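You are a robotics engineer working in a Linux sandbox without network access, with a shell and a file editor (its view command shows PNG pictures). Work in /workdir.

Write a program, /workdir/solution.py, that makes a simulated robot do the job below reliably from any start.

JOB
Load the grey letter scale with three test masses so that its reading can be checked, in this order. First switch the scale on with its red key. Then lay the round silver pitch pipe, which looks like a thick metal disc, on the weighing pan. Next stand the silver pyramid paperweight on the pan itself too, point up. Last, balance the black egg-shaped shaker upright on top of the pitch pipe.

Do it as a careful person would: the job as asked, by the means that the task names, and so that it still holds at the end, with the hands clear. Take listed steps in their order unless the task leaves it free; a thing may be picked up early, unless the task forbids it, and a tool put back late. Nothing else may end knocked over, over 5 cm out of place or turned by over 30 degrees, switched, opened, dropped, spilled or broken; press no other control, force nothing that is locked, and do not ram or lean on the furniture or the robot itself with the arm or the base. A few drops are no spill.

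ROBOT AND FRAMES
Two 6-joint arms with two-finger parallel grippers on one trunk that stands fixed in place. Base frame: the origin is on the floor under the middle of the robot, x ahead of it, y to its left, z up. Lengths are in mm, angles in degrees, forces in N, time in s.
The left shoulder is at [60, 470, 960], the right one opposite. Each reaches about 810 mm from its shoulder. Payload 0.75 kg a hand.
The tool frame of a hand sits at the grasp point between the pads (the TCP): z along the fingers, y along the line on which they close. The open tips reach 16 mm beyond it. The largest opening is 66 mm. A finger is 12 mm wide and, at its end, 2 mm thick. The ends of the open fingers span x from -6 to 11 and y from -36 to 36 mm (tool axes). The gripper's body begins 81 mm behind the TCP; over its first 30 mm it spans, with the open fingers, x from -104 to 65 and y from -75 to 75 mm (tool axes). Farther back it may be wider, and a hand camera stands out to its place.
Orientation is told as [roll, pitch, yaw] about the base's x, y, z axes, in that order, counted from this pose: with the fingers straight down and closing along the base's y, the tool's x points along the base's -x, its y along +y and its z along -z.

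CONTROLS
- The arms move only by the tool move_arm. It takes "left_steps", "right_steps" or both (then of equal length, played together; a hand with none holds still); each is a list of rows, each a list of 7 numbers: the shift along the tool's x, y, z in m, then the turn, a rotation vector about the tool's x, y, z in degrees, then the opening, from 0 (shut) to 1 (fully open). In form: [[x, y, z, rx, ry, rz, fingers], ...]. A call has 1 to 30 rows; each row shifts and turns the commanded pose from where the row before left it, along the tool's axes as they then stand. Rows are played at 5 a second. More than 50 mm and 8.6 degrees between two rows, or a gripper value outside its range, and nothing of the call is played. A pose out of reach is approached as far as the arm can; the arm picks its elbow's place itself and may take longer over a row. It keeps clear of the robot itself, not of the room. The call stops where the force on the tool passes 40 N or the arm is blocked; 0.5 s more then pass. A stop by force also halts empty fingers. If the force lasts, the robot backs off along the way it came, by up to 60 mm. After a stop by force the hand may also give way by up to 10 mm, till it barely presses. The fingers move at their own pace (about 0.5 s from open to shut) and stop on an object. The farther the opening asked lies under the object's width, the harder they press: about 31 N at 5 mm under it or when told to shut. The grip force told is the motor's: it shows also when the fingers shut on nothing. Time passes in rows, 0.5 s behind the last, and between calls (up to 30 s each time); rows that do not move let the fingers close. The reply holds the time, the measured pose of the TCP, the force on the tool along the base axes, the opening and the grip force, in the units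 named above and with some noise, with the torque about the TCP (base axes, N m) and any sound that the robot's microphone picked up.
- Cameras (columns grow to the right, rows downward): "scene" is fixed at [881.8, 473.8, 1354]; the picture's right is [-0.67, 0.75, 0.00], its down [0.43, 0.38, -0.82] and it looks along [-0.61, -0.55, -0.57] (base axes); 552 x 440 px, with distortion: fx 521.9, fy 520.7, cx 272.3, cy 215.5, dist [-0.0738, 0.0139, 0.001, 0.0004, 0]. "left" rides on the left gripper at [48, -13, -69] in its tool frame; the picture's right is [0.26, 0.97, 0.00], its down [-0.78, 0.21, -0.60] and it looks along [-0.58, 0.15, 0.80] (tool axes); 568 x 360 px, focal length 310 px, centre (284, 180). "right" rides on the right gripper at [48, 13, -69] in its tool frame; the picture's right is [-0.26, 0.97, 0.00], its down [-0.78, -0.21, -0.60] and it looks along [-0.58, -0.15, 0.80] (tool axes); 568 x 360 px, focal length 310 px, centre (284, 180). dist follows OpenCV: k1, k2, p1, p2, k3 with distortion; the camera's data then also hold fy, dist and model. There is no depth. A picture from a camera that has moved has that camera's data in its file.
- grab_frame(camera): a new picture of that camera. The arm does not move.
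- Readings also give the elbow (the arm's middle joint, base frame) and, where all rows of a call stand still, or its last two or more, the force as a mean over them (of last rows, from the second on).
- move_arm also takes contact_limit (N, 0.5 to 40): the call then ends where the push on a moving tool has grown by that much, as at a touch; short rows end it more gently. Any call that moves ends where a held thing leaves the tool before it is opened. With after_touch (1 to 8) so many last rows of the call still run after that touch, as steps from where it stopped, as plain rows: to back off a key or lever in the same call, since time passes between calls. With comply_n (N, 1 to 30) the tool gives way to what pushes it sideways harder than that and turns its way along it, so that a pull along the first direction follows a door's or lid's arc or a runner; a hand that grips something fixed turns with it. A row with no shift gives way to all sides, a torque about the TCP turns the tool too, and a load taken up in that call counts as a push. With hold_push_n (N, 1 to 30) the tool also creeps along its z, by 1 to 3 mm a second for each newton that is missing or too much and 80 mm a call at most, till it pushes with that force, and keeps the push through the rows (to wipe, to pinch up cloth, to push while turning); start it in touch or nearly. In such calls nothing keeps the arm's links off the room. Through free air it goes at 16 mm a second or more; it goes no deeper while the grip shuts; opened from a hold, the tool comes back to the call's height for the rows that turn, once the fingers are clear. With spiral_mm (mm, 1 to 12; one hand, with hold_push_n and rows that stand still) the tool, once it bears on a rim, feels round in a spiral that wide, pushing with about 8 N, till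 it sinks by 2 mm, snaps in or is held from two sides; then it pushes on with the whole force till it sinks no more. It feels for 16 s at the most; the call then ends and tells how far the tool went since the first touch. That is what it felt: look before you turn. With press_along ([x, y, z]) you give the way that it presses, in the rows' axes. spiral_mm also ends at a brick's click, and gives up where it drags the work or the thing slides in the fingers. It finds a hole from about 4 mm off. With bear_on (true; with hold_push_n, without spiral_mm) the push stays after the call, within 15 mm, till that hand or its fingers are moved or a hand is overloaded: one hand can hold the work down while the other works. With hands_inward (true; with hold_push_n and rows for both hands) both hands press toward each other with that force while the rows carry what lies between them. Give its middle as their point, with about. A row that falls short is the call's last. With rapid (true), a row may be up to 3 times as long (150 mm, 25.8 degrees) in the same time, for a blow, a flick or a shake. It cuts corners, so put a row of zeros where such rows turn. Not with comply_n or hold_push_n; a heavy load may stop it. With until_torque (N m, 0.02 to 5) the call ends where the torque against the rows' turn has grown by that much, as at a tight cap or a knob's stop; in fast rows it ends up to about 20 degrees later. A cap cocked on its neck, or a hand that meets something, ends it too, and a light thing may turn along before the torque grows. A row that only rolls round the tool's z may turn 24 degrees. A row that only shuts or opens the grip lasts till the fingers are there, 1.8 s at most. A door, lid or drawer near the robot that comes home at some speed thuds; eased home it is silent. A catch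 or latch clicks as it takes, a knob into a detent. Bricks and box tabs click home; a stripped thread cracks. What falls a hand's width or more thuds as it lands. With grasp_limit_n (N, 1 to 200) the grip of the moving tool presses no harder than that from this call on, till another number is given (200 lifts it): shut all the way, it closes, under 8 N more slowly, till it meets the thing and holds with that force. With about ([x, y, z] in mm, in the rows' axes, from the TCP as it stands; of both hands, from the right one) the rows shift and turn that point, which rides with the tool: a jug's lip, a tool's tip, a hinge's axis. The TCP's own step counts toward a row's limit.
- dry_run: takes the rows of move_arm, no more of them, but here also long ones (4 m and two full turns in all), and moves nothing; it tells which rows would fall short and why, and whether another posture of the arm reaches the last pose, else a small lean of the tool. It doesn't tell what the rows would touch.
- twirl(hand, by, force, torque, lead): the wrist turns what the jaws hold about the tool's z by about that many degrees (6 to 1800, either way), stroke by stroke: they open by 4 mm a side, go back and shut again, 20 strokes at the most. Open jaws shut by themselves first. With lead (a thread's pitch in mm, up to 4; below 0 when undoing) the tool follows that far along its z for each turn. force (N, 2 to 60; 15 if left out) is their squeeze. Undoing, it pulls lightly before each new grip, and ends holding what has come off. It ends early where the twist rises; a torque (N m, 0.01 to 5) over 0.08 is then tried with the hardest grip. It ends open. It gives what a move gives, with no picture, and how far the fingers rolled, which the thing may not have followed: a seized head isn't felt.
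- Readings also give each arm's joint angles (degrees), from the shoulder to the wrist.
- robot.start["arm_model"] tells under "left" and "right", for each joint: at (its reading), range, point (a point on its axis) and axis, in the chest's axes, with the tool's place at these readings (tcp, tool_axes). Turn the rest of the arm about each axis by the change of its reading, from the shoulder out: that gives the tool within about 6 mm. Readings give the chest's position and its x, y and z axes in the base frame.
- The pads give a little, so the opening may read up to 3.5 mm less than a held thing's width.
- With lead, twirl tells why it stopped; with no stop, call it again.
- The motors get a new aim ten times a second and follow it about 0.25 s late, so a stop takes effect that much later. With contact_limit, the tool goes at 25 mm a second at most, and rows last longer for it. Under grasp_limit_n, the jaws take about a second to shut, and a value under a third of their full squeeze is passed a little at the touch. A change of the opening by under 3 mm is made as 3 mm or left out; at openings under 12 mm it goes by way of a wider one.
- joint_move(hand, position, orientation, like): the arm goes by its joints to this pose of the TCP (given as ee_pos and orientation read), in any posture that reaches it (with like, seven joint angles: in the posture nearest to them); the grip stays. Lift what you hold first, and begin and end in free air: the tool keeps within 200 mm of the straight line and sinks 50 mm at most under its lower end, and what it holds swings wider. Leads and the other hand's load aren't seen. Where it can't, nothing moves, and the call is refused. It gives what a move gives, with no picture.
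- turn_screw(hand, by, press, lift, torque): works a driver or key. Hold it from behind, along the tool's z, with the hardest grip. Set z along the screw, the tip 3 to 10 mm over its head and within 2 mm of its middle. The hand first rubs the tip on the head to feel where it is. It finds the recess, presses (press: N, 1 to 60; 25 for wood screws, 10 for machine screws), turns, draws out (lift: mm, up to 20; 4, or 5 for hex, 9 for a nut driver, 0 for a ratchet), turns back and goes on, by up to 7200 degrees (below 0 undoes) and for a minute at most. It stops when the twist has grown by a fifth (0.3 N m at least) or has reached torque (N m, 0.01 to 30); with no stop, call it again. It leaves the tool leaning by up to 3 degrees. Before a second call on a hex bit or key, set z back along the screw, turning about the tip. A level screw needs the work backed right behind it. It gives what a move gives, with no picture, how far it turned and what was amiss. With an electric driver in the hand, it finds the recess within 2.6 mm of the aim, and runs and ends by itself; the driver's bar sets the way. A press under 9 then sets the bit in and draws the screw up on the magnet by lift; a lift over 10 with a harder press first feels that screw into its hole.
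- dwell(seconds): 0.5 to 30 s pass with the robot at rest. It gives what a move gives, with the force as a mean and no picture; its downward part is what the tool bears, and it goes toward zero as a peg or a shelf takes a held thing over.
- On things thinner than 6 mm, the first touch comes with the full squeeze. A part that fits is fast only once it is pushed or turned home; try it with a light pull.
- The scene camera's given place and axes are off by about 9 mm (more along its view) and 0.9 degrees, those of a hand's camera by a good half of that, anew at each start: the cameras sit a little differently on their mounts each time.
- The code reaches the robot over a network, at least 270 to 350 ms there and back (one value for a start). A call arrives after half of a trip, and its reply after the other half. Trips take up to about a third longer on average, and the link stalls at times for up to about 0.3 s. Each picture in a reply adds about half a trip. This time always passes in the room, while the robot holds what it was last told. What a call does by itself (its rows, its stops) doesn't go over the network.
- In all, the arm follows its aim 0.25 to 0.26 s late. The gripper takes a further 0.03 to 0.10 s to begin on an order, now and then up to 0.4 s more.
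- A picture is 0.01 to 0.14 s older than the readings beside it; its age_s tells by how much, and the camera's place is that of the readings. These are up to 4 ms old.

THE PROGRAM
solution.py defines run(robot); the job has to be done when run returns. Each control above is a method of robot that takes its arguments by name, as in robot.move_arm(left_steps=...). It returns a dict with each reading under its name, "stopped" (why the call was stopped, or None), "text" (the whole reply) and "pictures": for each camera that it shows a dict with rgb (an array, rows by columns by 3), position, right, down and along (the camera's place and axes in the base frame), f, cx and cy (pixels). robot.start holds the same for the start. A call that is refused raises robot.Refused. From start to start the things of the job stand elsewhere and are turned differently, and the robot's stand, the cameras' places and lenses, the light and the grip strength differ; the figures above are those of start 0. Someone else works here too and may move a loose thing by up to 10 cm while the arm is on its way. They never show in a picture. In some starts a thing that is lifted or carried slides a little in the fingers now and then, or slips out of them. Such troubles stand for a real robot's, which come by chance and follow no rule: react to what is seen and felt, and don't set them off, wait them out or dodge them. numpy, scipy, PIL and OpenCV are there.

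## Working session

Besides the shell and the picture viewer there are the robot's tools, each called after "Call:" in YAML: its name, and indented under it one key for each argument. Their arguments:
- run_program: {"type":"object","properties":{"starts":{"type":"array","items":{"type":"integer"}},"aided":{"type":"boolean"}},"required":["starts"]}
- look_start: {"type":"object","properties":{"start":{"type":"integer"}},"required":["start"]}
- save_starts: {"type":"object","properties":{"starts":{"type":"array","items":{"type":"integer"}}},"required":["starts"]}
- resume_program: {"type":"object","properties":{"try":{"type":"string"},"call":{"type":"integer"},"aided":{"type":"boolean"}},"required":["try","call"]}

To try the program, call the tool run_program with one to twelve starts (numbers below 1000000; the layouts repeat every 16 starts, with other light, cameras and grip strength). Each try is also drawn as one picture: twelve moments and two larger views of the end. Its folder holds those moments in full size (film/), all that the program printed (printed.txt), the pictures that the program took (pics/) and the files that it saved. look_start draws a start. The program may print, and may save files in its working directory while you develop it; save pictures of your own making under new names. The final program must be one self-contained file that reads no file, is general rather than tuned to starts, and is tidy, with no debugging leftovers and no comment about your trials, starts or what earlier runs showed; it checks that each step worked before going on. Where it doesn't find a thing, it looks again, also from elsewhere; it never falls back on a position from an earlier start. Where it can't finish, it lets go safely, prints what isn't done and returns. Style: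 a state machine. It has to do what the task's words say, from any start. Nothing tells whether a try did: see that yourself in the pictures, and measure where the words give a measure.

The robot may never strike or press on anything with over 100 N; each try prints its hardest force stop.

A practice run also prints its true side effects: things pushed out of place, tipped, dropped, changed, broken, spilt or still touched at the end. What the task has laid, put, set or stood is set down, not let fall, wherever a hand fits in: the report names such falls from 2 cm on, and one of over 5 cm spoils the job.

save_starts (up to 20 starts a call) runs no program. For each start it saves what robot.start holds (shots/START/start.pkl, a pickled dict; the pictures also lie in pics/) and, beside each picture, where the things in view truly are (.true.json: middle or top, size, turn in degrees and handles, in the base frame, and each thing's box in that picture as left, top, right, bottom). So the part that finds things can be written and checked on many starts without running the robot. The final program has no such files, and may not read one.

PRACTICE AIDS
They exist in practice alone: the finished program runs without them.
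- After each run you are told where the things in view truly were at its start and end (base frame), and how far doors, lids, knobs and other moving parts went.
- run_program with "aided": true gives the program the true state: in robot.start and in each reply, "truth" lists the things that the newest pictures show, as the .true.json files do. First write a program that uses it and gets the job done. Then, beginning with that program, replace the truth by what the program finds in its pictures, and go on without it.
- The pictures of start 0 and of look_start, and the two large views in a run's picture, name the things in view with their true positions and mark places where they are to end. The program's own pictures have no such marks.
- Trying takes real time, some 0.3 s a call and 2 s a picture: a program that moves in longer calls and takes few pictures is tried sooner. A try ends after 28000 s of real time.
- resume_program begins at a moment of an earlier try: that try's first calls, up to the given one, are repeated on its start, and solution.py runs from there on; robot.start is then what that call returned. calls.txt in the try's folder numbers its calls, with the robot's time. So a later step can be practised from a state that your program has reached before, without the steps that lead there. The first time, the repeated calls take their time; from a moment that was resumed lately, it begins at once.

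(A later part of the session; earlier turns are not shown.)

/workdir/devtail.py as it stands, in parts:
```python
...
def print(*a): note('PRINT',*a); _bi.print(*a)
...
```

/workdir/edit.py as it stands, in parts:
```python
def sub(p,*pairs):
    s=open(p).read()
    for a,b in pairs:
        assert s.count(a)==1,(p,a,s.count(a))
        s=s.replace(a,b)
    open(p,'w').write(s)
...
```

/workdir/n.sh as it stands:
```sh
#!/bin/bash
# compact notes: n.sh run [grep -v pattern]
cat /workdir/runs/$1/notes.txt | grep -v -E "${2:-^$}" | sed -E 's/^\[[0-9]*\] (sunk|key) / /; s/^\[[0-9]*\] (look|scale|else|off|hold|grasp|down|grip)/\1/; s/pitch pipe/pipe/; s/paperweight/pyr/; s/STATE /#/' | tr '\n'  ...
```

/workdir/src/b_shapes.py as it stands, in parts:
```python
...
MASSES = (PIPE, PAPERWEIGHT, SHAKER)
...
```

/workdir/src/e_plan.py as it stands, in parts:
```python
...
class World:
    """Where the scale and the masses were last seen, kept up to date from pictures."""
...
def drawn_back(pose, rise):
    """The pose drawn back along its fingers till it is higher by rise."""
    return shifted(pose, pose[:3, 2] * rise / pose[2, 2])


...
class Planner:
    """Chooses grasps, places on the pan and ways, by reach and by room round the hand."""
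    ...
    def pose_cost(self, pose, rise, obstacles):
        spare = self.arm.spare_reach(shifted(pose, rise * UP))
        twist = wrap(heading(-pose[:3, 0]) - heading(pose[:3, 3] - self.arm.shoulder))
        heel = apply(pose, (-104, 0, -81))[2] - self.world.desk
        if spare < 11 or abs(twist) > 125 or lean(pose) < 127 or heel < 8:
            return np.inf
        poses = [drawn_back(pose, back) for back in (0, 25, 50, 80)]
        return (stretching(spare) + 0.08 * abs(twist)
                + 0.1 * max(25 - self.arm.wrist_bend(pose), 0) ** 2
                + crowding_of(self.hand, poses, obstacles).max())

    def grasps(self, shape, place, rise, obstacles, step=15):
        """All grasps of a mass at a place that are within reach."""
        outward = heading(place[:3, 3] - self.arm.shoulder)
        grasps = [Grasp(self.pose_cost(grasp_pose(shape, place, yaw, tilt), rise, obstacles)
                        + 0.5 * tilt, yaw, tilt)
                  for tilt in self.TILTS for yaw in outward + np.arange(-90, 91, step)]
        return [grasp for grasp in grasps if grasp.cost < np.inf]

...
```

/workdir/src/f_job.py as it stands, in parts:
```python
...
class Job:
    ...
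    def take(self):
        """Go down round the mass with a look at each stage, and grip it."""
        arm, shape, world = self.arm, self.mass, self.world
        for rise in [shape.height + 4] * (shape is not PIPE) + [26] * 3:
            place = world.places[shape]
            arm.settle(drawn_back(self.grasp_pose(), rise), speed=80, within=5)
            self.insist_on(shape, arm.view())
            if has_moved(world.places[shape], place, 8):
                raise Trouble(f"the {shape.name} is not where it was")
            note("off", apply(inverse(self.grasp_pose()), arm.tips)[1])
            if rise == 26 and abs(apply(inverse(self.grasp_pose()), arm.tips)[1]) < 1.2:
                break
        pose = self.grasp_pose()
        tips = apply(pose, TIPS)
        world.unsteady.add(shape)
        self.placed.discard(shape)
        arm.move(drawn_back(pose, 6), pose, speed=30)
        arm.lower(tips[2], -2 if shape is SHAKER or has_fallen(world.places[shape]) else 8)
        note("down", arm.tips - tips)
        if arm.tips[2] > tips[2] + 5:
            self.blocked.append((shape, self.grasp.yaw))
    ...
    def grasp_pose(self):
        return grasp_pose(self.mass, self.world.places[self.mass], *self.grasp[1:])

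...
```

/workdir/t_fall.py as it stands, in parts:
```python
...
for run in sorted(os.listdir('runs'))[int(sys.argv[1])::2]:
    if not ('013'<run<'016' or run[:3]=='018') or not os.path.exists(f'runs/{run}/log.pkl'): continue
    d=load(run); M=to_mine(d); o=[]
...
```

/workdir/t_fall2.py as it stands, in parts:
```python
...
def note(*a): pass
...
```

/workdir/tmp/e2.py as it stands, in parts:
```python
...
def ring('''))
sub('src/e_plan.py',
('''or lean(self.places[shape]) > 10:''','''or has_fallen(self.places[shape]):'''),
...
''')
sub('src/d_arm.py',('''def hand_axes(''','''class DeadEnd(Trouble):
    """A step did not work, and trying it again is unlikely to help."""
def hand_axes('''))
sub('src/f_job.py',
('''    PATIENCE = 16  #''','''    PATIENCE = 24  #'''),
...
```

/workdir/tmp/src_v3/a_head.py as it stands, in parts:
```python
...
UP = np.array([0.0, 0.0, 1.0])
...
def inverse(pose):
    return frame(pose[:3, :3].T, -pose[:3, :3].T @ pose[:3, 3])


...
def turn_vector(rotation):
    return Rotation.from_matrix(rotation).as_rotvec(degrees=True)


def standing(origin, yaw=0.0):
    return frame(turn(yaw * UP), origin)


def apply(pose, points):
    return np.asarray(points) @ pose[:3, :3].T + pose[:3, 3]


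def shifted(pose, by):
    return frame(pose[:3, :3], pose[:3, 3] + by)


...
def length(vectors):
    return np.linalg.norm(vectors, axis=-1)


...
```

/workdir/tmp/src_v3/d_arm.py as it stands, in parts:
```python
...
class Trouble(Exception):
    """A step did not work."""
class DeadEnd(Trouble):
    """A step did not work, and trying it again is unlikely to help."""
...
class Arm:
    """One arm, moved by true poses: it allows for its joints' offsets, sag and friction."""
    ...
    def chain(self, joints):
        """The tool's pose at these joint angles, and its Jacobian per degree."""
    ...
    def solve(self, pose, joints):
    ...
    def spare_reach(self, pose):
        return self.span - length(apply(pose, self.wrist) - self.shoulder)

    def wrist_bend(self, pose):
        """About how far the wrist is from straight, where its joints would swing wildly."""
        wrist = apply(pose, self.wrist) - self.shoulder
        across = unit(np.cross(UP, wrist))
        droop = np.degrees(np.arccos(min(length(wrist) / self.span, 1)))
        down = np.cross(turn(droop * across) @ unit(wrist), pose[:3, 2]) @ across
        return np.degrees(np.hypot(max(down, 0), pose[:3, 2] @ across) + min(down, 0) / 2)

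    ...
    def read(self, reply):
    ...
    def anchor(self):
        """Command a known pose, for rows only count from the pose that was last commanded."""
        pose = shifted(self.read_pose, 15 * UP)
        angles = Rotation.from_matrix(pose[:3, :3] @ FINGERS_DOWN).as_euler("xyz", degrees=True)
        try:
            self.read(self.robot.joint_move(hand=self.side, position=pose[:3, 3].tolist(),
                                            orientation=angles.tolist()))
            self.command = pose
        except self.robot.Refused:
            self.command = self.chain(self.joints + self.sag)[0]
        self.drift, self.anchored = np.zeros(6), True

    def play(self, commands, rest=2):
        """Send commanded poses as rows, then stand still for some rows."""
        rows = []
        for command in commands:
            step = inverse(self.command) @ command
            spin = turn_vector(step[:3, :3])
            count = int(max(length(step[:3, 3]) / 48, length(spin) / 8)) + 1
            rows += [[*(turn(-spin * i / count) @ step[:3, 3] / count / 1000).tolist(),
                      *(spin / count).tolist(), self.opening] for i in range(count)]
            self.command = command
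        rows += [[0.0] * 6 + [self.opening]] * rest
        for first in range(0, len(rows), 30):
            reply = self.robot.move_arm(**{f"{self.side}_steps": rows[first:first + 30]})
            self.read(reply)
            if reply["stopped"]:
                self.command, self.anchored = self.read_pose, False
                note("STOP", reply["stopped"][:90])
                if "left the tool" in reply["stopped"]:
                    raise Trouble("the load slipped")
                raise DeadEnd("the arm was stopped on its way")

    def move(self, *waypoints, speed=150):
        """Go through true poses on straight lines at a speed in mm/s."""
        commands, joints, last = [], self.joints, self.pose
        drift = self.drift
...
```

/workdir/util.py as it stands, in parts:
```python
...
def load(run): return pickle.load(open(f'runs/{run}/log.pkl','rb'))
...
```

Call:
run_program:
  starts: [9,2,5,3]
  aided: true

```text
start 9: the program ran to its end; ended at 694 s after 345 calls; force stops 1, the hardest at 40 N; side effects: letter scale pan is still touched; pyramid paperweight was let fall 2 cm into its place; picture: runs/026_start9/film.png
truly, at the start (base frame, mm): letter scale power key middle [392.0, 140.0, 824.0], slid to -0.0 (shut 0.0, open 3.0); pitch pipe middle [326.0, 46.0, 808.0], turned 58.0 degrees; letter scale weighing pan top [487.0, 105.0, 833.0], turned -130.0 degrees; pyramid paperweight middle [522.0, 252.0, 836.0], turned 26.0 degrees; tall hand shaker middle [439.0, 323.0, 834.0], turned -88.0 degrees; letter scale tare key middle [374.0, 118.0, 824.0], slid to -0.0 (shut 0.0, open 3.0); letter scale pan middle [487.0, 105.0, 831.0], slid to -0.0 (shut -1.0, open 6.0); certificate middle [612.0, 340.0,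 801.0], its own corners [[581.0, 464.0, 800.0], [484.0, 352.0, 801.0], [644.0, 215.0, 801.0], [740.0, 328.0, 801.0]], 100% lying open; letter scale middle [468.0, 121.0, 811.0], turned -130.0 degrees; internet router pairing key middle [627.0, -26.0, 834.0], slid to -0.0 (shut 0.0, open 3.0); outgoing letter middle [697.0, 503.0, 803.0], turned 142.0 degrees; letter scale cord middle [612.0, -136.0, 817.0]; internet router power switch middle [653.0, -47.0, 837.0], turned to 24.0 degrees (shut 0.0, open 24.0); paper shredder start key middle [220.0, -258.0, 682.0], slid to -0.0 (shut 0.0, open 3.0)
truly, at the end (base frame, mm): letter scale power key middle [421.0, 173.0, 824.0], slid to -0.0 (shut 0.0, open 3.0); pitch pipe middle [463.0, 119.0, 838.0], turned 132.0 degrees; letter scale weighing pan top [511.0, 127.0, 830.0], turned -137.0 degrees; pyramid paperweight middle [519.0, 150.0, 866.0], turned 5.0 degrees; tall hand shaker middle [459.0, 351.0, 834.0], turned -75.0 degrees; letter scale pan middle [511.0, 127.0, 828.0], slid to 3.0 (shut -1.0, open 6.0); letter scale middle [494.0, 146.0, 811.0], turned -137.0 degrees; letter scale tare key middle [400.0, 153.0, 824.0], slid to -0.0 (shut 0.0, open 3.0); internet router pairing key middle [627.0, -26.0, 834.0], slid to -0.0 (shut 0.0, open 3.0); internet router power switch middle [653.0, -47.0, 837.0], turned to 24.0 degrees (shut 0.0, open 24.0); certificate middle [602.0, 340.0, 801.0], its own corners [[585.0, 467.0, 800.0], [476.0, 367.0, 801.0], [618.0, 213.0, 801.0], [727.0, 313.0, 801.0]], 100% lying open; internet router middle [705.0, 0.0, 816.0], turned -130.0 degrees; counter right top drawer middle [556.0, 237.0, 620.0], slid to 0.0 (shut 0.0, open 360.0); letter scale cord middle [614.0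, -124.0, 818.0]; internet router right aerial middle [700.0, -107.0, 882.0], turned to 0.0 degrees (shut 0.0, open 80.0); internet router cord middle [850.0, -3.0, 822.0]
truly, parts that move: letter scale power key slides from 0 (shut) to 3 (open) mm: -0 at the start, -0 to -0 on the way, -0 at the end; letter scale tare key slides from 0 (shut) to 3 (open) mm: -0 at the start, -0 to -0 on the way, -0 at the end; letter scale pan slides from -1 (shut) to 6 (open) mm: -0 at the start, -0 to 6 on the way, 3 at the end; internet router pairing key slides from 0 (shut) to 3 (open) mm: -0 at the start, -0 to -0 on the way, -0 at the end; internet router power switch turns from 0 (shut) to 24 (open) degrees: 24 at the start, 24 to 24 on the way, 24 at the end; paper shredder start key slides from 0 (shut) to 3 (open) mm: -0 at the start, -0 to -0 on the way, -0 at the end; paper shredder power switch turns from 0 (shut) to 24 (open) degrees: -0 at the start, -0 to -0 on the way, -0 at the end; internet router right aerial turns from 0 (shut) to 80 (open) degrees: 0 at the start, 0 to 0 on the way, 0 at the end
Setback: the load slipped
Setback: injected
Setback: the paperweight is not where it was
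Setback: the paperweight is not where it was
Setback: the fingers did not get down beside the paperweight
Setback: the fingers did not close on the paperweight
Setback: the paperweight is not to be seen where it was
Setback: nothing bore the paperweight where it was to stand
Setback: the paperweight is not where it was
Setback: the fingers did not close on the paperweight
Setback: the paperweight is not where it was
Setback: the fingers did not get down beside the paperweight
Setback: the arm was stopped on its way
Setback: a pose is out of reach
Setback: a pose is out of reach
Setback: a pose is out of reach
Setback: a pose is out of reach
Setback: a pose is out of reach
Setback: a pose is out of reach
Setback: a pose is out of reach
Setback: a pose is out of reach
Setback: a pose is out of reach
Setback: a pose is out of reach
Setback: a pose is out of reach
Setback: a pose is out of reach
Setback: a pose is out of reach
Setback: a pose is out of reach
Setback: a pose is out of reach
Setback: a pose is out of reach
Setback: a pose is out of reach
Not done: the paperweight is not on the pan; the shaker is not on the pitch pipe; the last look has not confirmed the load

start 2: the program ran to its end; ended at 273 s after 148 calls; force stops 0; side effects: none; picture: runs/026_start2/film.png
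truly, at the start (base frame, mm): letter scale power key middle [400.0, 130.0, 822.0], slid to -0.0 (shut 0.0, open 3.0); pitch pipe middle [350.0, 20.0, 806.0], turned 36.0 degrees; letter scale weighing pan top [496.0, 97.0, 831.0], turned -129.0 degrees; pyramid paperweight middle [584.0, 194.0, 834.0], turned -48.0 degrees; tall hand shaker middle [395.0, 268.0, 832.0], turned 170.0 degrees; letter scale tare key middle [382.0, 108.0, 822.0], slid to -0.0 (shut 0.0, open 3.0); letter scale pan middle [496.0, 97.0, 829.0], slid to -0.0 (shut -1.0, open 6.0); letter scale middle [476.0, 113.0, 809.0], turned -129.0 degrees; internet router pairing key middle [638.0, -32.0, 832.0], slid to -0.0 (shut 0.0, open 3.0); letter scale cord middle [625.0, -142.0, 815.0]; internet router power switch middle [664.0, -53.0, 835.0], turned to 24.0 degrees (shut 0.0, open 24.0); internet router right aerial middle [712.0, -111.0, 880.0], turned to 0.0 degrees (shut 0.0, open 80.0); certificate middle [617.0, 334.0, 799.0], its own corners [[583.0, 458.0, 798.0], [489.0, 344.0, 799.0], [651.0, 210.0, 799.0], [745.0, 324.0, 799.0]], 100% lying open; internet router middle [716.0, -5.0, 814.0], turned -129.0 degrees; paper shredder start key middle [235.0, -271.0, 680.0], slid to -0.0 (shut 0.0, open 3.0); letter scale plug middle [715.0, -236.0, 928.0], turned -129.0 degrees
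truly, at the end (base frame, mm): letter scale power key middle [400.0, 130.0, 822.0], slid to -0.0 (shut 0.0, open 3.0); pitch pipe middle [452.0, 77.0, 838.0], turned 46.0 degrees; letter scale weighing pan top [496.0, 97.0, 830.0], turned -129.0 degrees; pyramid paperweight middle [508.0, 138.0, 866.0], turned -159.0 degrees; tall hand shaker middle [452.0, 77.0, 880.0], turned 161.0 degrees; letter scale tare key middle [382.0, 108.0, 822.0], slid to -0.0 (shut 0.0, open 3.0); work room light switch middle [597.0, -398.0, 1159.0], turned to 24.0 degrees (shut 0.0, open 24.0); paper shredder power switch middle [191.0, -325.0, 683.0], turned to -0.0 degrees (shut 0.0, open 24.0); paper shredder start key middle [235.0, -271.0, 680.0], slid to -0.0 (shut 0.0, open 3.0); letter scale middle [476.0, 113.0, 809.0], turned -129.0 degrees; letter scale pan middle [496.0, 97.0, 828.0], slid to 0.8 (shut -1.0, open 6.0)
truly, parts that move: letter scale power key slides from 0 (shut) to 3 (open) mm: -0 at the start, -0 to -0 on the way, -0 at the end; letter scale tare key slides from 0 (shut) to 3 (open) mm: -0 at the start, -0 to -0 on the way, -0 at the end; letter scale pan slides from -1 (shut) to 6 (open) mm: -0 at the start, -0 to 2.5 on the way, 0.8 at the end; internet router pairing key slides from 0 (shut) to 3 (open) mm: -0 at the start, -0 to -0 on the way, -0 at the end; internet router power switch turns from 0 (shut) to 24 (open) degrees: 24 at the start, 24 to 24 on the way, 24 at the end; internet router right aerial turns from 0 (shut) to 80 (open) degrees: 0 at the start, 0 to 0 on the way, 0 at the end; paper shredder start key slides from 0 (shut) to 3 (open) mm: -0 at the start, -0 to -0 on the way, -0 at the end; paper shredder feed lid turns from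 0 (shut) to 95 (open) degrees: -0 at the start, -0 to -0 on the way, -0 at the end
Setback: injected
Setback: the paperweight is not to be seen where it was
The scale is on and loaded.

start 5: the program ran to its end; ended at 282 s after 156 calls; force stops 0; side effects: none; picture: runs/026_start5/film.png
truly, at the start (base frame, mm): letter scale power key middle [399.0, 153.0, 833.0], slid to -0.0 (shut 0.0, open 3.0); pitch pipe middle [318.0, 87.0, 817.0], turned 60.0 degrees; letter scale weighing pan top [493.0, 113.0, 842.0], turned -133.0 degrees; pyramid paperweight middle [547.0, 245.0, 845.0], turned -125.0 degrees; tall hand shaker middle [472.0, 322.0, 843.0], turned -134.0 degrees; letter scale tare key middle [380.0, 132.0, 833.0], slid to -0.0 (shut 0.0, open 3.0); letter scale pan middle [493.0, 113.0, 840.0], slid to -0.0 (shut -1.0, open 6.0); letter scale middle [474.0, 130.0, 820.0], turned -133.0 degrees; internet router pairing key middle [625.0, -26.0, 843.0], slid to -0.0 (shut 0.0, open 3.0); letter scale cord middle [603.0, -135.0, 826.0]; internet router power switch middle [649.0, -49.0, 846.0], turned to 24.0 degrees (shut 0.0, open 24.0); certificate middle [631.0, 339.0, 810.0], its own corners [[607.0, 466.0, 809.0], [504.0, 359.0, 810.0], [656.0, 213.0, 810.0], [758.0, 320.0, 810.0]], 100% lying open; internet router right aerial middle [693.0, -111.0, 891.0], turned to 0.0 degrees (shut 0.0, open 80.0); internet router middle [705.0, -5.0, 825.0], turned -133.0 degrees; letter scale plug middle [686.0, -236.0, 939.0], turned -133.0 degrees; paper shredder feed lid middle [358.0, -297.0, 696.0], turned to -0.0 degrees (shut 0.0, open 95.0)
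truly, at the end (base frame, mm): letter scale power key middle [400.0, 153.0, 833.0], slid to -0.0 (shut 0.0, open 3.0); pitch pipe middle [448.0, 97.0, 849.0], turned 111.0 degrees; letter scale weighing pan top [493.0, 113.0, 841.0], turned -133.0 degrees; pyramid paperweight middle [511.0, 157.0, 877.0], turned 73.0 degrees; tall hand shaker middle [448.0, 96.0, 891.0], turned -155.0 degrees; work room light switch middle [557.0, -388.0, 1170.0], turned to 24.0 degrees (shut 0.0, open 24.0); letter scale tare key middle [380.0, 132.0, 833.0], slid to -0.0 (shut 0.0, open 3.0); paper shredder plug middle [453.0, -483.0, 869.0], turned -133.0 degrees; paper shredder start key middle [205.0, -235.0, 691.0], slid to -0.0 (shut 0.0, open 3.0); letter scale middle [474.0, 130.0, 820.0], turned -133.0 degrees; letter scale pan middle [493.0, 113.0, 839.0], slid to 0.8 (shut -1.0, open 6.0); paper shredder feed lid middle [358.0, -297.0, 696.0], turned to -0.0 degrees (shut 0.0, open 95.0)
truly, parts that move: letter scale power key slides from 0 (shut) to 3 (open) mm: -0 at the start, -0 to -0 on the way, -0 at the end; letter scale tare key slides from 0 (shut) to 3 (open) mm: -0 at the start, -0 to -0 on the way, -0 at the end; letter scale pan slides from -1 (shut) to 6 (open) mm: -0 at the start, -0 to 2.6 on the way, 0.8 at the end; internet router pairing key slides from 0 (shut) to 3 (open) mm: -0 at the start, -0 to -0 on the way, -0 at the end; internet router power switch turns from 0 (shut) to 24 (open) degrees: 24 at the start, 24 to 24 on the way, 24 at the end; internet router right aerial turns from 0 (shut) to 80 (open) degrees: 0 at the start, 0 to 0 on the way, 0 at the end; paper shredder feed lid turns from 0 (shut) to 95 (open) degrees: -0 at the start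, -0 to -0 on the way, -0 at the end; work room light switch turns from 0 (shut) to 24 (open) degrees: 24 at the start, 24 to 24 on the way, 24 at the end
Setback: injected
Setback: the paperweight is not to be seen where it was
The scale is on and loaded.

start 3: the program ran to its end; ended at 349 s after 181 calls; force stops 0; side effects: none; picture: runs/026_start3/film.png
truly, at the start (base frame, mm): letter scale power key middle [398.0, -363.0, 824.0], slid to -0.0 (shut 0.0, open 3.0); pitch pipe middle [291.0, -332.0, 808.0], turned -2.0 degrees; letter scale weighing pan top [430.0, -459.0, 833.0], turned 178.0 degrees; pyramid paperweight middle [577.0, -567.0, 836.0], turned 87.0 degrees; tall hand shaker middle [691.0, -276.0, 834.0], turned -2.0 degrees; letter scale tare key middle [370.0, -362.0, 824.0], slid to -0.0 (shut 0.0, open 3.0); letter scale pan middle [430.0, -459.0, 831.0], slid to -0.0 (shut -1.0, open 6.0); letter scale middle [431.0, -434.0, 811.0], turned 178.0 degrees; internet router pairing key middle [415.0, -650.0, 834.0], slid to -0.0 (shut 0.0, open 3.0); internet router power switch middle [414.0, -684.0, 837.0], turned to 24.0 degrees (shut 0.0, open 24.0); letter scale cord middle [319.0, -706.0, 816.0]; internet router right aerial middle [396.0, -757.0, 882.0], turned to 0.0 degrees (shut 0.0, open 80.0); internet router middle [483.0, -695.0, 816.0], turned 178.0 degrees; letter scale plug middle [299.0, -835.0, 930.0], turned 178.0 degrees
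truly, at the end (base frame, mm): letter scale power key middle [398.0, -363.0, 824.0], slid to -0.0 (shut 0.0, open 3.0); pitch pipe middle [390.0, -436.0, 840.0], turned -23.0 degrees; letter scale weighing pan top [430.0, -459.0, 832.0], turned 178.0 degrees; pyramid paperweight middle [472.0, -486.0, 868.0], turned 130.0 degrees; tall hand shaker middle [394.0, -436.0, 882.0], turned 7.0 degrees; letter scale tare key middle [370.0, -362.0, 824.0], slid to -0.0 (shut 0.0, open 3.0); letter scale pan middle [430.0, -459.0, 830.0], slid to 0.8 (shut -1.0, open 6.0); letter scale middle [431.0, -434.0, 811.0], turned 178.0 degrees; internet router pairing key middle [416.0, -650.0, 834.0], slid to -0.0 (shut 0.0, open 3.0); internet router power switch middle [413.0, -684.0, 837.0], turned to 24.0 degrees (shut 0.0, open 24.0); letter scale cord middle [319.0, -706.0, 816.0]; internet router right aerial middle [391.0, -756.0, 882.0], turned to 0.0 degrees (shut 0.0, open 80.0); letter scale plug middle [299.0, -835.0, 930.0], turned 178.0 degrees; internet router middle [482.0, -700.0, 816.0], turned 175.0 degrees
truly, parts that move: letter scale power key slides from 0 (shut) to 3 (open) mm: -0 at the start, -0 to -0 on the way, -0 at the end; letter scale tare key slides from 0 (shut) to 3 (open) mm: -0 at the start, -0 to -0 on the way, -0 at the end; letter scale pan slides from -1 (shut) to 6 (open) mm: -0 at the start, -0 to 3.7 on the way, 0.8 at the end; internet router pairing key slides from 0 (shut) to 3 (open) mm: -0 at the start, -0 to -0 on the way, -0 at the end; internet router power switch turns from 0 (shut) to 24 (open) degrees: 24 at the start, 24 to 24 on the way, 24 at the end; internet router right aerial turns from 0 (shut) to 80 (open) degrees: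 0 at the start, 0 to 0 on the way, 0 at the end; internet router left aerial turns from 0 (shut) to 80 (open) degrees: 0 at the start, 0 to 7.1 on the way, 7.1 at the end; counter right top drawer slides from 0 (shut) to 360 (open) mm: 0 at the start, 0 to 0 on the way, 0 at the end
Setback: injected
Setback: the paperweight is not to be seen where it was
Setback: the fingers did not get down beside the paperweight
The scale is on and loaded.
```

```bash
cd /workdir && ./n.sh 026_start9 'key |scale 0|look S|fallen|#choose' | sed 's/.*DROPPED pyr//' | cut -c1-7500
```

```text
 15.28;[94] PRINT Setback: injected;[94] #recover;look H pyr 0.43 [35 24 28];else 0.89 [86. 70.6 29.8];[99] #choose;[99] #approach;grasp pyr [99 340 51 -12];look H pyr 0.80 [-3 1 0];grasp pyr [93 338 51 12];[102] #take;look H pyr 0.78 [1 2 -1];off -29.13;look H pyr 0.76 [1 0 0];off -13.16;look H pyr 0.71 [-18 8 0];[114] PRINT Setback: the pyr is not where it was;[114] #recover;[116] #choose;[116] #approach;grasp pyr [227 -34 -9 24];look H pyr 0.77 [17 -12 2];[121] PRINT Setback: the pyr is not where it was;[121] #recover;[122] #choose;[122] #approach;grasp pyr [99 340 51 -12];look H pyr 0.78 [-3 4 -1];grasp pyr [99 340 51 -12];[127] #take;look H pyr 0.62 [-1 3 -2];else 0.53 [99.1 14.2 -30.9];off -37.44;look H pyr 0.71 [1 0 0];off -13.98;look H pyr 0.83 [-1 1 0];off -13.96;look H pyr 0.84 [0 0 0];off -12.47; 5.9/2.3/11; 5.6/4.1/13; 5.7/6.3/16; 5.7/8.5/17; 5.7/10.6/19;down [-13.5 1.9 5.4];[150] PRINT Setback: the fingers did not get down beside the pyr;[150] #recover;[152] #choose;[152] #approach;grasp pyr [100 338 45 12];[156] SCALE MOVED 0.96 36.60;look H pyr 0.73 [2 0 2];grasp pyr [101 338 45 12];[157] #take;look H pyr 0.80 [3 -1 2];off -27.25;look H pyr 0.77 [-1 0 -1];off -12.53;look H pyr 0.85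 [0 0 1];off -13.28;look H pyr 0.86 [0 0 0];off -13.76; 5.1/0.2/7; 2.4/0.0/7; -0.5/0.0/7;down [-17. 1.1 -0.5];grip 32.50 0.38 [3.1 -1.7 -0.3];[179] PRINT Setback: the fingers did not close on the pyr;[179] #recover;[181] #choose;[181] #approach;grasp pyr [90 338 51 12];look H pyr 0.49 [-20 -7 -4];else 0.40 [-24.4 -34.5 -30.7];[186] PRINT Setback: the pyr is not to be seen where it was;[186] #recover;[187] #choose;[187] #seek;[191] seek 0.83 [497.5 266.9 827.2];[191] #choose;[191] #approach;grasp pyr [244 354 27 12];look H pyr 0.85 [1 0 1];grasp pyr [207 353 33 12];[196] #take;look H pyr 0.81 [0 0 0];off -30.44;look H pyr 0.77 [1 1 0];off -16.25;look H pyr 0.84 [0 0 0];off -14.85;look H pyr 0.77 [0 0 0];off -16.13; 11.6/1.1/6; 10.5/2.2/7; 9.7/3.4/8; 8.7/4.5/9; 7.8/5.8/9; 7.0/7.0/10; 6.3/8.4/11; 5.4/9.7/12; 4.2/10.6/13;down [-5.3 -6.6 2.8];grip 53.60 0.38 [-3.7 -1.6 0.5];[225] #carry;[225] TRUE 111 [477.0, 279.0, 817.0] retreats 0;hold 53.60 0.35 0.52 -3.8 [-84 -122 46];[229] SLID;[229] #carry;[229] TRUE 116 [457.0, 258.0, 863.0] retreats 0;hold 53.60 0.49 0.48 -10.0 [-51 -118 49];[233] SLID;[233] #carry;[233] TRUE 120 [436.0, 233.0, 867.0] retreats 0;hold 53.60 0.44 0.47 -2.1 [-19 -110 39];hold 53.60 0.38 0.30 -11.2 [-21 -88 25];hold 53.60 0.33 0.26 -7.5 [-22 -55 13];hold 53.60 0.28 0.28 1.4 [-33 -19 10];[249] #set_down;[252] PRINT Setback: nothing bore the pyr where it was to stand;[252] #recover;look H pyr 0.87 [-2 6 -1];[259] #choose;[259] #approach;grasp pyr [10 19 0 0];else 0.95 [18.9 26. -0.9];look H pyr 0.76 [-6 -7 1];grasp pyr [9 18 0 0];[264] #take;look H pyr 0.71 [9 9 -3];[268] PRINT Setback: the pyr is not where it was;[268] #recover;[269] #choose;[269] #approach;grasp pyr [10 19 0 0];look H pyr 0.73 [-6 -6 3];grasp pyr [9 18 0 0];[274] #take;look H pyr 0.88 [4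 4 -2];off -20.58;look H pyr 0.85 [0 0 1];off -11.88;look H pyr 0.85 [0 0 0];off -11.25;look H pyr 0.86 [0 0 0];off -10.18; 1.5/1.7/25; 2.1/4.4/25;down [-2.7 -14.6 2.2];grip 40.60 0.27 [0.7 2.4 -1.1];[296] PRINT Setback: the fingers did not close on the pyr;[296] #recover;[298] #choose;[298] #approach;grasp pyr [10 19 0 0];look H pyr 0.40 [3 -17 0];else 0.77 [-1.1 -24.7 -1.4];[303] PRINT Setback: the pyr is not where it was;[303] #recover;[304] #choose;[304] #approach;grasp pyr [15 22 3 0];look H pipe 0.86 [1 -4 0];look H pyr 0.78 [0 1 0];grasp pyr [14 22 3 0];[309] #take;look H pyr 0.84 [0 0 0];off -19.87;look H pyr 0.87 [0 0 0];off -18.60;look H pyr 0.91 [1 0 2];off -17.08;look H pyr 0.87 [-1 0 -2];off -17.97; 25.0/0.0/-3; 21.1/0.0/-3; 15.7/0.0/-3; 16.1/2.5/-4; 11.1/0.0/-3; 10.3/1.3/-3; 9.7/2.8/-1; 9.4/4.6/-1; 8.9/6.1/0; 8.6/7.9/1; 8.2/9.6/2; 7.8/11.3/3; 7.6/13.3/4; 7.2/15.0/6;down [-22.8 -18.1 16. ];[341] PRINT Setback: the fingers did not get down beside the pyr;[341] #recover;[343] #choose;[343] #approach;grasp pyr [23 52 0 0];[346] STOP stopped in row 6 (left hand): the force on the tool passed its limit at 40 N (the readings;[346] PRINT Setback: the arm was stopped on its way;[346] #recover;[346] PRINT Setback: a pose is out of reach;[346] #recover;[346] PRINT Setback: a pose is out of reach;[346] #recover;[346] PRINT Setback: a pose is out of reach;[346] #recover;[346] PRINT Setback: a pose is out of reach;[346] #recover;[346] PRINT Setback: a pose is out of reach;[346] #recover;[346] PRINT Setback: a pose is out of reach;[346] #recover;[346] PRINT Setback: a pose is out of reach;[346] #recover;[346] PRINT Setback: a pose is out of reach;[346] #recover;[346] PRINT Setback: a pose is out of reach;[346] #recover;[346] PRINT Setback: a pose is out of reach;[346] #recover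;[346] PRINT Setback: a pose is out of reach;[346] #recover;[346] PRINT Setback: a pose is out of reach;[346] #recover;[346] PRINT Setback: a pose is out of reach;[346] #recover;[346] PRINT Setback: a pose is out of reach;[346] #recover;[346] PRINT Setback: a pose is out of reach;[346] #recover;[346] PRINT Setback: a pose is out of reach;[346] #recover;[346] PRINT Setback: a pose is out of reach;[346] PRINT Not done: the pyr is not on the pan; the shaker is not on the pipe; the last look has not confirmed the load;
```

View /workdir/runs/026_start9/film.png

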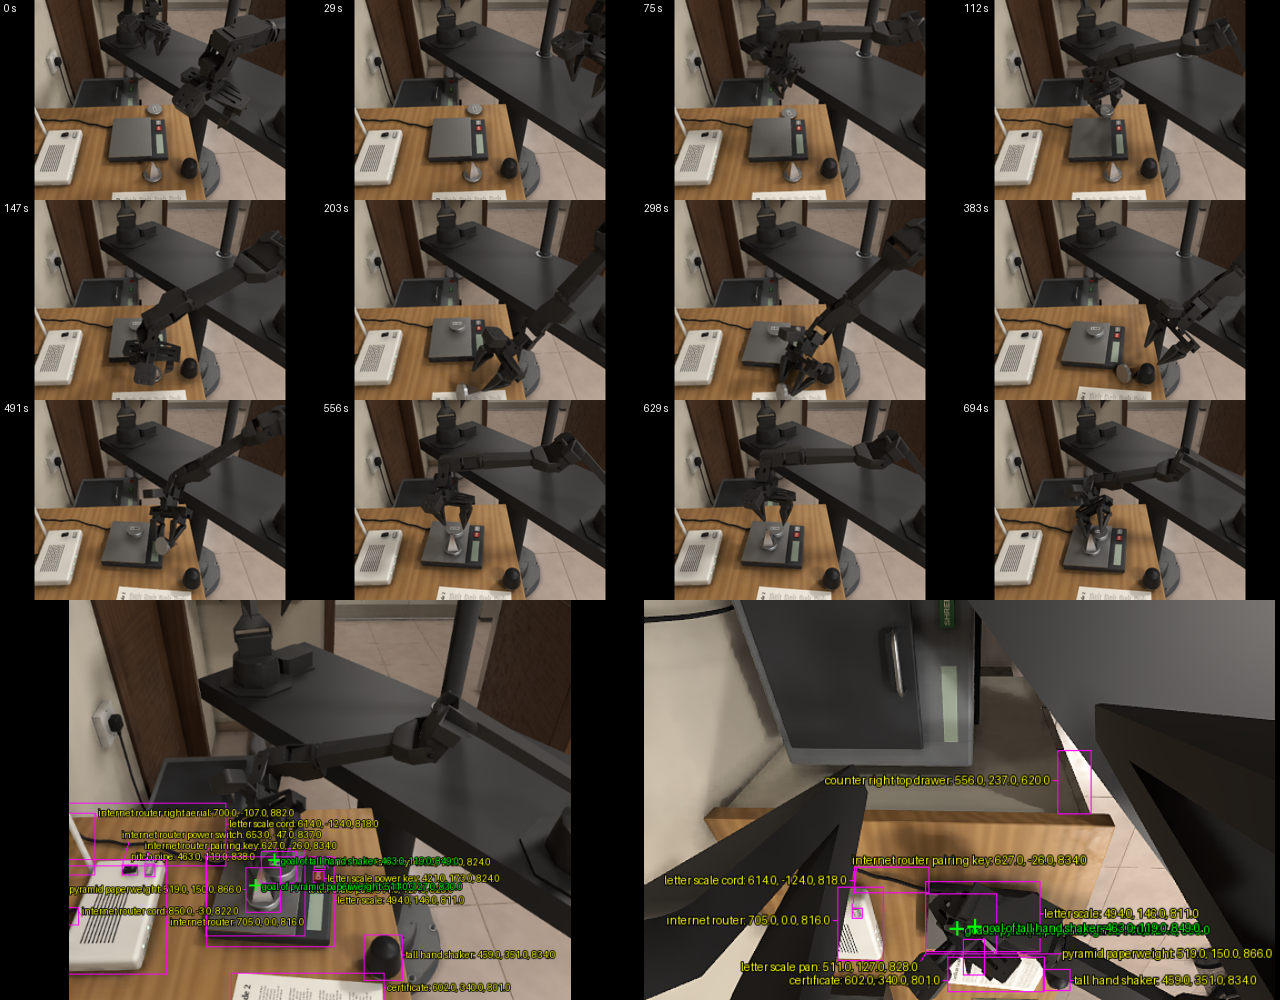

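```bash
cd /workdir && export OMP_NUM_THREADS=1 && cat > tmp/k.py <<'E'
from dev import *
d=load('026_start9'); L=d['log']; print(L[0][2]['arm_model']['left']['range'])
class R: start=L[0][2]
a=Arm(R,'left')
for i in list(range(96,112))+list(range(222,262,4))+list(range(300,346,6))+[344,345]:
    n,k,r,s=L[i]
    if n!='move_arm': continue
    a.read(r)
    print(i+1,len(k['left_steps']),np.array(r['left_joint angles']).round(),'cmd-read',(s['cmd'][:3,3]-a.read_pose[:3,3]).round(),turn_vector(s['cmd'][:3,:3]@a.read_pose[:3,:3].T).round(),'sag %.1f fr %.1f'%(s['sag'][1],s['fr'][1]))
print(L[345][2]['text'][:600])
E
python3 - < tmp/k.py
```

```text
[[-175.0, 175.0], [-104.0, 70.0], [0.0, 0.0], [2.0, 178.0], [-175.0, 175.0], [-105.0, 126.0], [-175.0, 175.0]]
97 3 [34. 31.  0. 66. -4. 82. 54.] cmd-read [ 1. -2. 23.] [-2. -2.  0.] sag -1.8 fr 1.2
99 4 [34. 31.  0. 66. -4. 82. 54.] cmd-read [ 1. -2. 23.] [-2. -2.  0.] sag -1.6 fr 1.1
100 18 [  34.    1.    0.  134. -106.   21.  104.] cmd-read [0. 2. 1.] [ 0. -0.  0.] sag -1.6 fr 1.1
103 7 [  22.    2.    0.  134. -169.    6.  163.] cmd-read [31. 23. -4.] [-11.   5.  -6.] sag -1.4 fr 1.2
104 7 [  24.    2.    0.  134. -145.    8.  140.] cmd-read [33. 25. -6.] [-12.   5.  -7.] sag -1.0 fr 1.5
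105 7 [  24.    3.    0.  134. -148.    8.  142.] cmd-read [34. 25. -3.] [-13.   5.  -6.] sag -0.8 fr 1.6
107 10 [  23.   19.    0.  121. -166.   12.  160.] cmd-read [22. 11. -9.] [-12.   6.  -6.] sag -1.0 fr 1.4
108 7 [  22.   19.    0.  121. -167.   12.  162.] cmd-read [ 21.  12. -14.] [-11.   6.  -7.] sag -0.7 fr 1.7
109 7 [  22.   19.    0.  121. -168.   12.  162.] cmd-read [ 21.  13. -18.] [-11.   7.  -6.] sag -0.3 fr 1.8
111 6 [  22.   20.    0.  121. -167.   12.  162.] cmd-read [ 19.  12. -21.] [-11.   7.  -7.] sag 0.0 fr 1.8
112 7 [  22.   20.    0.  121. -168.   12.  163.] cmd-read [ 18.  14. -21.] [-11.   7.  -7.] sag 0.0 fr 1.8
223 1 [ 34.  21.   0. 118. -78.  20.  91.] cmd-read [16. 13.  5.] [-12.   6.  -6.] sag -2.4 fr 0.4
227 7 [ 46.  19.   0. 113. -71.  44.  88.] cmd-read [24. 26. 27.] [-14.   4.  -7.] sag -2.8 fr 0.6
231 7 [ 55.  28.   0. 105. -72.  64.  90.] cmd-read [21. 28. 36.] [-14.   5.  -6.] sag -2.4 fr 0.5
235 7 [ 62.  39.   0.  92. -72.  83.  88.] cmd-read [17. 32. 45.] [-14.   5.  -6.] sag -2.8 fr 1.0
239 7 [ 52.  38.   0.  77. -43.  78.  86.] cmd-read [17. 28. 47.] [-14.   4.  -6.] sag -2.8 fr 1.8
243 7 [36. 38.  0. 68. -5. 72. 84.] cmd-read [11. 21. 19.] [-12.   6.  -7.] sag -2.8 fr 1.6
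247 7 [23. 42.  0. 73. 36. 63. 77.] cmd-read [13. 10. 29.] [-13.   5.  -6.] sag -2.8 fr 0.9
255 4 [ 38.  29.   0.  75.  -2.  61. 118.] cmd-read [19. 30. 30.] [-13.   5.  -7.] sag -2.8 fr 0.4
259 4 [ 38.  31.   0.  74.  -2.  62. 119.] cmd-read [18. 33. 48.] [-14.   4.  -6.] sag -2.8 fr 0.4
301 7 [ 46.  46.   0.  47. -17.  89.  67.] cmd-read [16. 30. 56.] [-13.   3.  -5.] sag -2.8 fr 1.8
307 7 [ 49.  49.   0.  44. -20.  88.  73.] cmd-read [12. 30. 64.] [-13.   3.  -5.] sag -2.8 fr 1.8
319 10 [ 49.  66.   0.  14. -26. 105.  71.] cmd-read [21. 31. -5.] [-17.   9. -10.] sag -1.0 fr 0.8
331 4 [ 50.  65.   0.  23. -28. 101.  75.] cmd-read [ 27.  31. -31.] [-20.  11. -10.] sag 0.0 fr 0.2
337 4 [ 50.  62.   0.  30. -28.  97.  77.] cmd-read [ 25.  29. -43.] [-19.  12. -10.] sag 0.0 fr 0.2
343 4 [ 51.  68.   0.  15. -31. 106.  76.] cmd-read [-10. -12.  36.] [-13.  -9.  -4.] sag 0.0 fr 0.2
345 16 [ 56.  70.   0.  23. -49. 105.  71.] cmd-read [18. 10. 70.] [-54.   9.  22.] sag -0.4 fr 0.2
346 23 [ 60.  65.   0.  46. -72. 100.  70.] cmd-read [16.  1. 61.] [-80.  21.  32.] sag -0.9 fr 0.4
time: 694.3
left_ee_pos: [487.7, 111.3, 882.2]
left_orientation: [71.9, -45.2, -31.2]
left_force: [-6.0, 8.0, 4.7]
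left_moment: [-0.45, 0.32, -0.5]
left_finger_gap: 64.1
left_grip_force: 0.0
left_joint angles: [59.6, 65.1, 0.0, 45.7, -72.4, 99.5, 70.5]
left_elbow: [210.0, 214.0, 1032.0]
right_ee_pos: [170.7, -252.6, 1114.1]
right_orientation: [-0.2, -0.6, 63.6]
right_force: [1.4, 2.4, 2.3]
right_moment: [-0.18, 0.17, -0.04]
right_finger_gap: 66.1
right_grip_force: 0.1
right_joint angles: [63.2, -21.3, 0.0, 101.2, -0.2, 99.5, -0.5]
right_elbow: [36.0, -518.0, 1260.9]
left joints allow a turn ab
```

```bash
cd /workdir && export OMP_NUM_THREADS=1 && cat > tmp/k.py <<'E'
from dev import *
import os
d=load('026_start9'); L=d['log']
print([l for l in L[102][2]['text'].split('\n') if not l.startswith(('left_','right_','chest'))], [k for k in L[102][2] if not k.startswith('right')])
for run in sorted(os.listdir('runs')):
    if run[:3] not in('025','026','023') or run=='026_start9': continue
    d=load(run); L=d['log']
    class R: start=L[0][2]
    a=Arm(R,d['side']); E=[]
    for i,(n,k,r,s) in enumerate(L):
        if n!='move_arm' or i<7 or r['stopped']: continue
        a.read(r); e=s['cmd'][:3,3]-a.read_pose[:3,3]
        ex=a.chain(a.joints+s['sag']+s['fr']*s['drift'])[0]
        E.append((length(e[:2]),abs(e[2]),length(turn_vector(s['cmd'][:3,:3]@a.read_pose[:3,:3].T)),length(s['cmd'][:3,3]-ex[:3,3]),length(turn_vector(s['cmd'][:3,:3]@ex[:3,:3].T)),-a.joints[4],abs(a.joints[3]),abs(a.joints[5]),a.joints[1],-a.wrist_bend(a.read_pose)))
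    print(run,np.max(E,0).round(1))
E
python3 - < tmp/k.py
```

```text
['time: 193.4', "left hand out of reach, approached as far as the arm can: row 3 (row 3: the arm can't take that pose from this posture; short by 12.0 mm and 3.0 degrees)", "left joints allow a turn about the tool's z of: [340.0, -20.0]"] ['stopped', 'text', 'time', 'left_ee_pos', 'left_orientation', 'left_force', 'left_moment', 'left_finger_gap', 'left_grip_force', 'left_joint angles', 'left_elbow', 'left hand out of reach, approached as far as the arm can', "left joints allow a turn about the tool's z of", 'chest position', 'chest axes', 'truth', 'pictures']
023_start1 [ 11.1  52.8   5.   17.1   1.8 -24.4  42.7  82.5  55.4 -24. ]
023_start4 [  7.9  22.8   3.2  10.    1.5 -52.8   0.8  20.9  33.6 -46. ]
023_start7 [  8.7  37.2   3.9  14.9   1.5 -34.3 105.3 139.5  61.8 -28. ]
023_start9 [ 10.5  35.1   3.8  28.8   3.1 -49.7  38.1 142.9  52.3 -43.8]
025_start44 [  9.2  34.5   3.6  13.3   2.6 -40.7  41.9 112.2  50.4 -37.9]
025_start45 [  9.5  43.9   4.5  10.8   1.4 -21.7  36.6  69.6  56.3 -21.7]
025_start46 [  9.   43.7   4.1  11.    1.4 -37.9  46.5  86.9  56.4 -35.4]
025_start47 [  8.6  53.6   4.7  45.9   4.1 -23.6  70.6  98.9  65.1 -23.5]
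025_start48 [  7.5  52.7   4.5  12.4   1.6 -27.4  56.3  75.5  59.  -26.6]
025_start49 [  9.3  51.4   5.3  38.    3.1 -29.8  39.7  73.9  56.  -28.8]
025_start50 [  9.6  39.1   4.6   7.2   1.1 -47.2  15.1  69.8  54.2 -42.5]
025_start51 [  9.4  41.4   4.3  19.1   2.  -20.2  43.8  67.5  53.2 -20.5]
025_start52 [ 10.6  36.7   4.3  14.4   1.7 -42.    1.   22.   51.3 -38.8]
025_start53 [  8.7  33.6   3.8   6.9   1.1 -54.4   3.1  59.9  47.3 -46.9]
025_start54 [  7.6  48.5   4.3  14.3   1.7 -24.1  61.6 100.2  66.5 -23.8]
025_start55 [  8.1  36.    3.9  12.7   1.2 -38.1   3.7  63.1  47.5 -35.9]
026_start2 [  8.8  39.9   4.3  12.1   1.4 -33.6  86.4 111.1  54.7 -31.8]
026_start3 [ 14.8  42.2   4.3  41.    3.3 -20.9  98.4 131.9  60.2 -21.3]
026_start5 [  6.9  32.1   3.8  18.7   2.4 -25.4  89.7 109.4  58.  -24.6]
```

```bash
cd /workdir && export OMP_NUM_THREADS=1 && cat > tmp/k.py <<'E'
from dev import *
import os,collections
K=collections.Counter()
for run in sorted(os.listdir('runs')):
    if run[:3]<'017' or not os.path.exists(f'runs/{run}/log.pkl'): continue
    L=load(run)['log']
    for i,(n,k,r,s) in enumerate(L):
        for key in r:
            K[key.replace('left','X').replace('right','X')]+=1
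            if 'reach' in key or 'short' in key: print(run,i+1,r[key] if len(str(r[key]))<150 else str(r[key])[:150])
print(K)
E
python3 - < tmp/k.py
```

```text
026_start9 103 row 3 (row 3: the arm can't take that pose from this posture; short by 12.0 mm and 3.0 degrees)
026_start9 104 row 5 (row 5: the arm can't take that pose from this posture; short by 4.0 mm and 2.0 degrees)
026_start9 311 row 2 (row 2: the arm is stretched; short by 11.0 mm and 5.0 degrees)
026_start9 312 row 1 (row 1: the arm is stretched; short by 13.0 mm and 6.0 degrees)
026_start9 314 row 1 (row 1: the arm is stretched; short by 17.0 mm and 6.0 degrees)
026_start9 315 row 1 (row 1: the arm is stretched; short by 15.0 mm and 7.0 degrees)
026_start9 316 row 1 (row 1: the arm is stretched; short by 14.0 mm and 7.0 degrees)
026_start9 318 row 1 (row 1: the arm is stretched; short by 13.0 mm and 7.0 degrees)
026_start9 319 row 1 (row 1: the arm is stretched; short by 10.0 mm and 5.0 degrees)
026_start9 320 row 1 (row 1: the arm is stretched; short by 10.0 mm and 5.0 degrees)
026_start9 322 row 1 (row 1: the arm is stretched; short by 14.0 mm and 8.0 degrees)
026_start9 323 row 1 (row 1: the arm is stretched; short by 10.0 mm and 5.0 degrees)
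026_start9 324 row 1 (row 1: the arm is stretched; short by 12.0 mm and 6.0 degrees)
026_start9 326 row 1 (row 1: the arm is stretched; short by 12.0 mm and 6.0 degrees)
026_start9 342 row 1 (row 1: joint 2 at its end (1 is at the shoulder); short by 6.0 mm and 2.0 degrees)
026_start9 344 row 1 (row 1: joint 2 at its end (1 is at the shoulder); short by 8.0 mm and 4.0 degrees)
026_start9 345 row 4 (row 4: joint 2 at its end (1 is at the shoulder); short by 4.0 mm and 3.0 degrees)
Counter({'X_ee_pos': 12200, 'X_orientation': 12200, 'X_force': 12200, 'X_moment': 12200, 'X_finger_gap': 12200, 'X_grip_force': 12200, 'X_joint angles': 12200, 'X_elbow': 12200, 'X_mean force': 11236, 'stopped': 9771, 'text': 9771, 'pictures': 9771, 'truth': 6434, 'time': 6100, 'chest position': 6100, 'chest axes': 6100, "X joints allow a turn about the tool's z of": 5904, 'taken': 3671, 'stops so far': 67, 'arm_model': 55, 'heard': 40, 'stopped in row 3 (X hand)': 17, 'X hand out of reach, approached as far as the arm can': 17, 'stopped in row 6 (X hand)': 9, 'stopped in row 5 (X hand)': 4, 'stopped in row 4 (X hand)': 4, 'stopped in row 24 (X hand)': 1, 'stopped in row 8 (X hand)': 1})
```

```bash
cd /workdir && export OMP_NUM_THREADS=1 && cat > tmp/k.py <<'E'
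from edit import *
sub('src/d_arm.py',
('''                raise DeadEnd("the arm was stopped on its way")
''','''                raise DeadEnd("the arm was stopped on its way")
            if self.anchored and "out of reach" in reply["text"]:
                self.anchored = False
                raise Trouble("the arm fell short of a pose")
'''),
('''        pose = shifted(self.read_pose, 15 * UP)
''','''        self.command = self.chain(self.joints + self.sag)[0]
        pose = shifted(self.command, 10 * UP)
'''),
('''                                            orientation=angles.tolist()))
            self.command = pose
        except self.robot.Refused:
            self.command = self.chain(self.joints + self.sag)[0]
''','''                                            orientation=angles.tolist(),
                                            like=np.insert(self.joints, 2, 0).tolist()))
            self.command = pose
        except self.robot.Refused as refusal:
            print(f"The {self.side} arm goes by its readings alone: {refusal}")
'''))
sub('src/e_plan.py',
('''                + 0.1 * max(25 - self.arm.wrist_bend(pose), 0) ** 2
''','''                + 0.1 * max(25 - bends[0], 0) ** 2 + 2 * max(16 - min(bends), 0) ** 2
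'''),
('''        poses = [drawn_back(pose, back) for back in (0, 25, 50, 80)]
''','''        poses = [drawn_back(pose, back) for back in (0, 25, 50, 80)]
        bends = self.arm.wrist_bend(pose), self.arm.wrist_bend(poses[-1])
'''))
sub('src/f_job.py',
('''            note("off", apply(inverse(self.grasp_pose()), arm.tips)[1])
            if rise == 26 and abs(apply(inverse(self.grasp_pose()), arm.tips)[1]) < 1.2:
                break
''','''            aside = abs(apply(inverse(self.grasp_pose()), arm.tips)[1])
            note("off", aside)
            if rise == 26 and aside < 1.2:
                break
        if aside > 4:
            self.blocked.append((shape, self.grasp.yaw))
            raise Trouble(f"the hand did not get in line with the {shape.name}")
'''))
E
python3 - < tmp/k.py; ./build.sh; grep -n -A18 "def anchor" src/d_arm.py; grep -h -B0 -A2 " off " runs/02[015]*/notes.txt | grep -B1 -E "sunk|down" | grep " off " | awk '{print ($3<0?-$3:$3)}' | sort -n | tail -8; grep -l -i "refus" runs/02*/calls.txt | head
cat > tmp/k.py <<'E'
from dev import *
import dev; dev.note=lambda *a:None
class R: start=pickle.load(open(f'shots/0/start.pkl','rb'))
a=Arm(R,'left'); W=World(standing((300,900,820),0),a.shoulder); P=Planner(a,W)
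for sh in MASSES:
  for L in (600,650,700,720,740,760,780):
    pl=standing((60+L,470,W.desk)); G=P.grasps(sh,pl,46,{})
    if not G: print(sh.name,L,'none'); continue
    g=min(G); p=grasp_pose(sh,pl,g.yaw,g.tilt); j=a.solve(p,np.array([0,50,50,0,60,0.]))
    print(sh.name,L,np.round(g),j.round(),'spare %.0f'%a.spare_reach(p), 'bend %.0f %.0f'%(a.wrist_bend(p),a.wrist_bend(drawn_back(p,80))))
E
python3 - < tmp/k.py
```

```text
name refusal 689
name trouble 1247
name trouble 1246
unused set()
long [] lines 1672
116:    def anchor(self):
117-        """Command a known pose, for rows only count from the pose that was last commanded."""
118-        self.command = self.chain(self.joints + self.sag)[0]
119-        pose = shifted(self.command, 10 * UP)
120-        angles = Rotation.from_matrix(pose[:3, :3] @ FINGERS_DOWN).as_euler("xyz", degrees=True)
121-        try:
122-            self.read(self.robot.joint_move(hand=self.side, position=pose[:3, 3].tolist(),
123-                                            orientation=angles.tolist(),
124-                                            like=np.insert(self.joints, 2, 0).tolist()))
125-            self.command = pose
126-        except self.robot.Refused as refusal:
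127-            print(f"The {self.side} arm goes by its readings alone: {refusal}")
128-        self.drift, self.anchored = np.zeros(6), True
129-
130-    def play(self, commands, rest=2):
131-        """Send commanded poses as rows, then stand still for some rows."""
132-        rows = []
133-        for command in commands:
134-            step = inverse(self.command) @ command
0.87
0.9
0.91
0.93
0.94
1.03
1.83
2.68
pitch pipe 600 [ 7. -0. 12.  0.] [ 0. 53. 55. -0. 60. -0.] spare 44 bend 50 53
pitch pipe 650 [14. -0. 27.  0.] [ 0. 53. 57. -0. 42. -0.] spare 48 bend 39 40
pitch pipe 700 [21. -0. 42.  0.] [ 0. 57. 56. -0. 25. -0.] spare 45 bend 24 21
pitch pipe 720 [26. -0. 45.  0.] [ 0. 61. 50. -0. 24. -0.] spare 34 bend 24 18
pitch pipe 740 [89. 15. 51.  0.] [  4.  66.  42. -35.  27.  44.] spare 21 bend 26 21
pitch pipe 760 none
pitch pipe 780 none
paperweight 600 [ 7. -0. 12.  0.] [ 0. 53. 55. -0. 60. -0.] spare 44 bend 50 53
paperweight 650 [14. -0. 27.  0.] [ 0. 54. 57. -0. 42. -0.] spare 48 bend 39 40
paperweight 700 [21. -0. 42.  0.] [ 0. 57. 56. -0. 25. -0.] spare 46 bend 24 21
paperweight 720 [25. -0. 45.  0.] [ 0. 61. 50. -0. 24. -0.] spare 35 bend 23 17
paperweight 740 [76. 15. 51.  0.] [  4.  66.  43. -35.  26.  45.] spare 23 bend 25 21
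paperweight 760 none
paperweight 780 none
shaker 600 [ 7. -0. 12.  0.] [ 0. 53. 54. -0. 61. -0.] spare 42 bend 50 53
shaker 650 [14. -0. 27.  0.] [ 0. 54. 55. -0. 44. -0.] spare 44 bend 40 42
shaker 700 [22. -0. 42.  0.] [ 0. 58. 53. -0. 27. -0.] spare 39 bend 26 23
shaker 720 [29. 15. 51.  0.] [  4.  62.  50. -39.  24.  49.] spare 34 bend 23 20
shaker 740 [182.  -0.  51.   0.] [ 0. 66. 41. -0. 22. -0.] spare 21 bend 21 10
shaker 760 none
shaker 780 none
```

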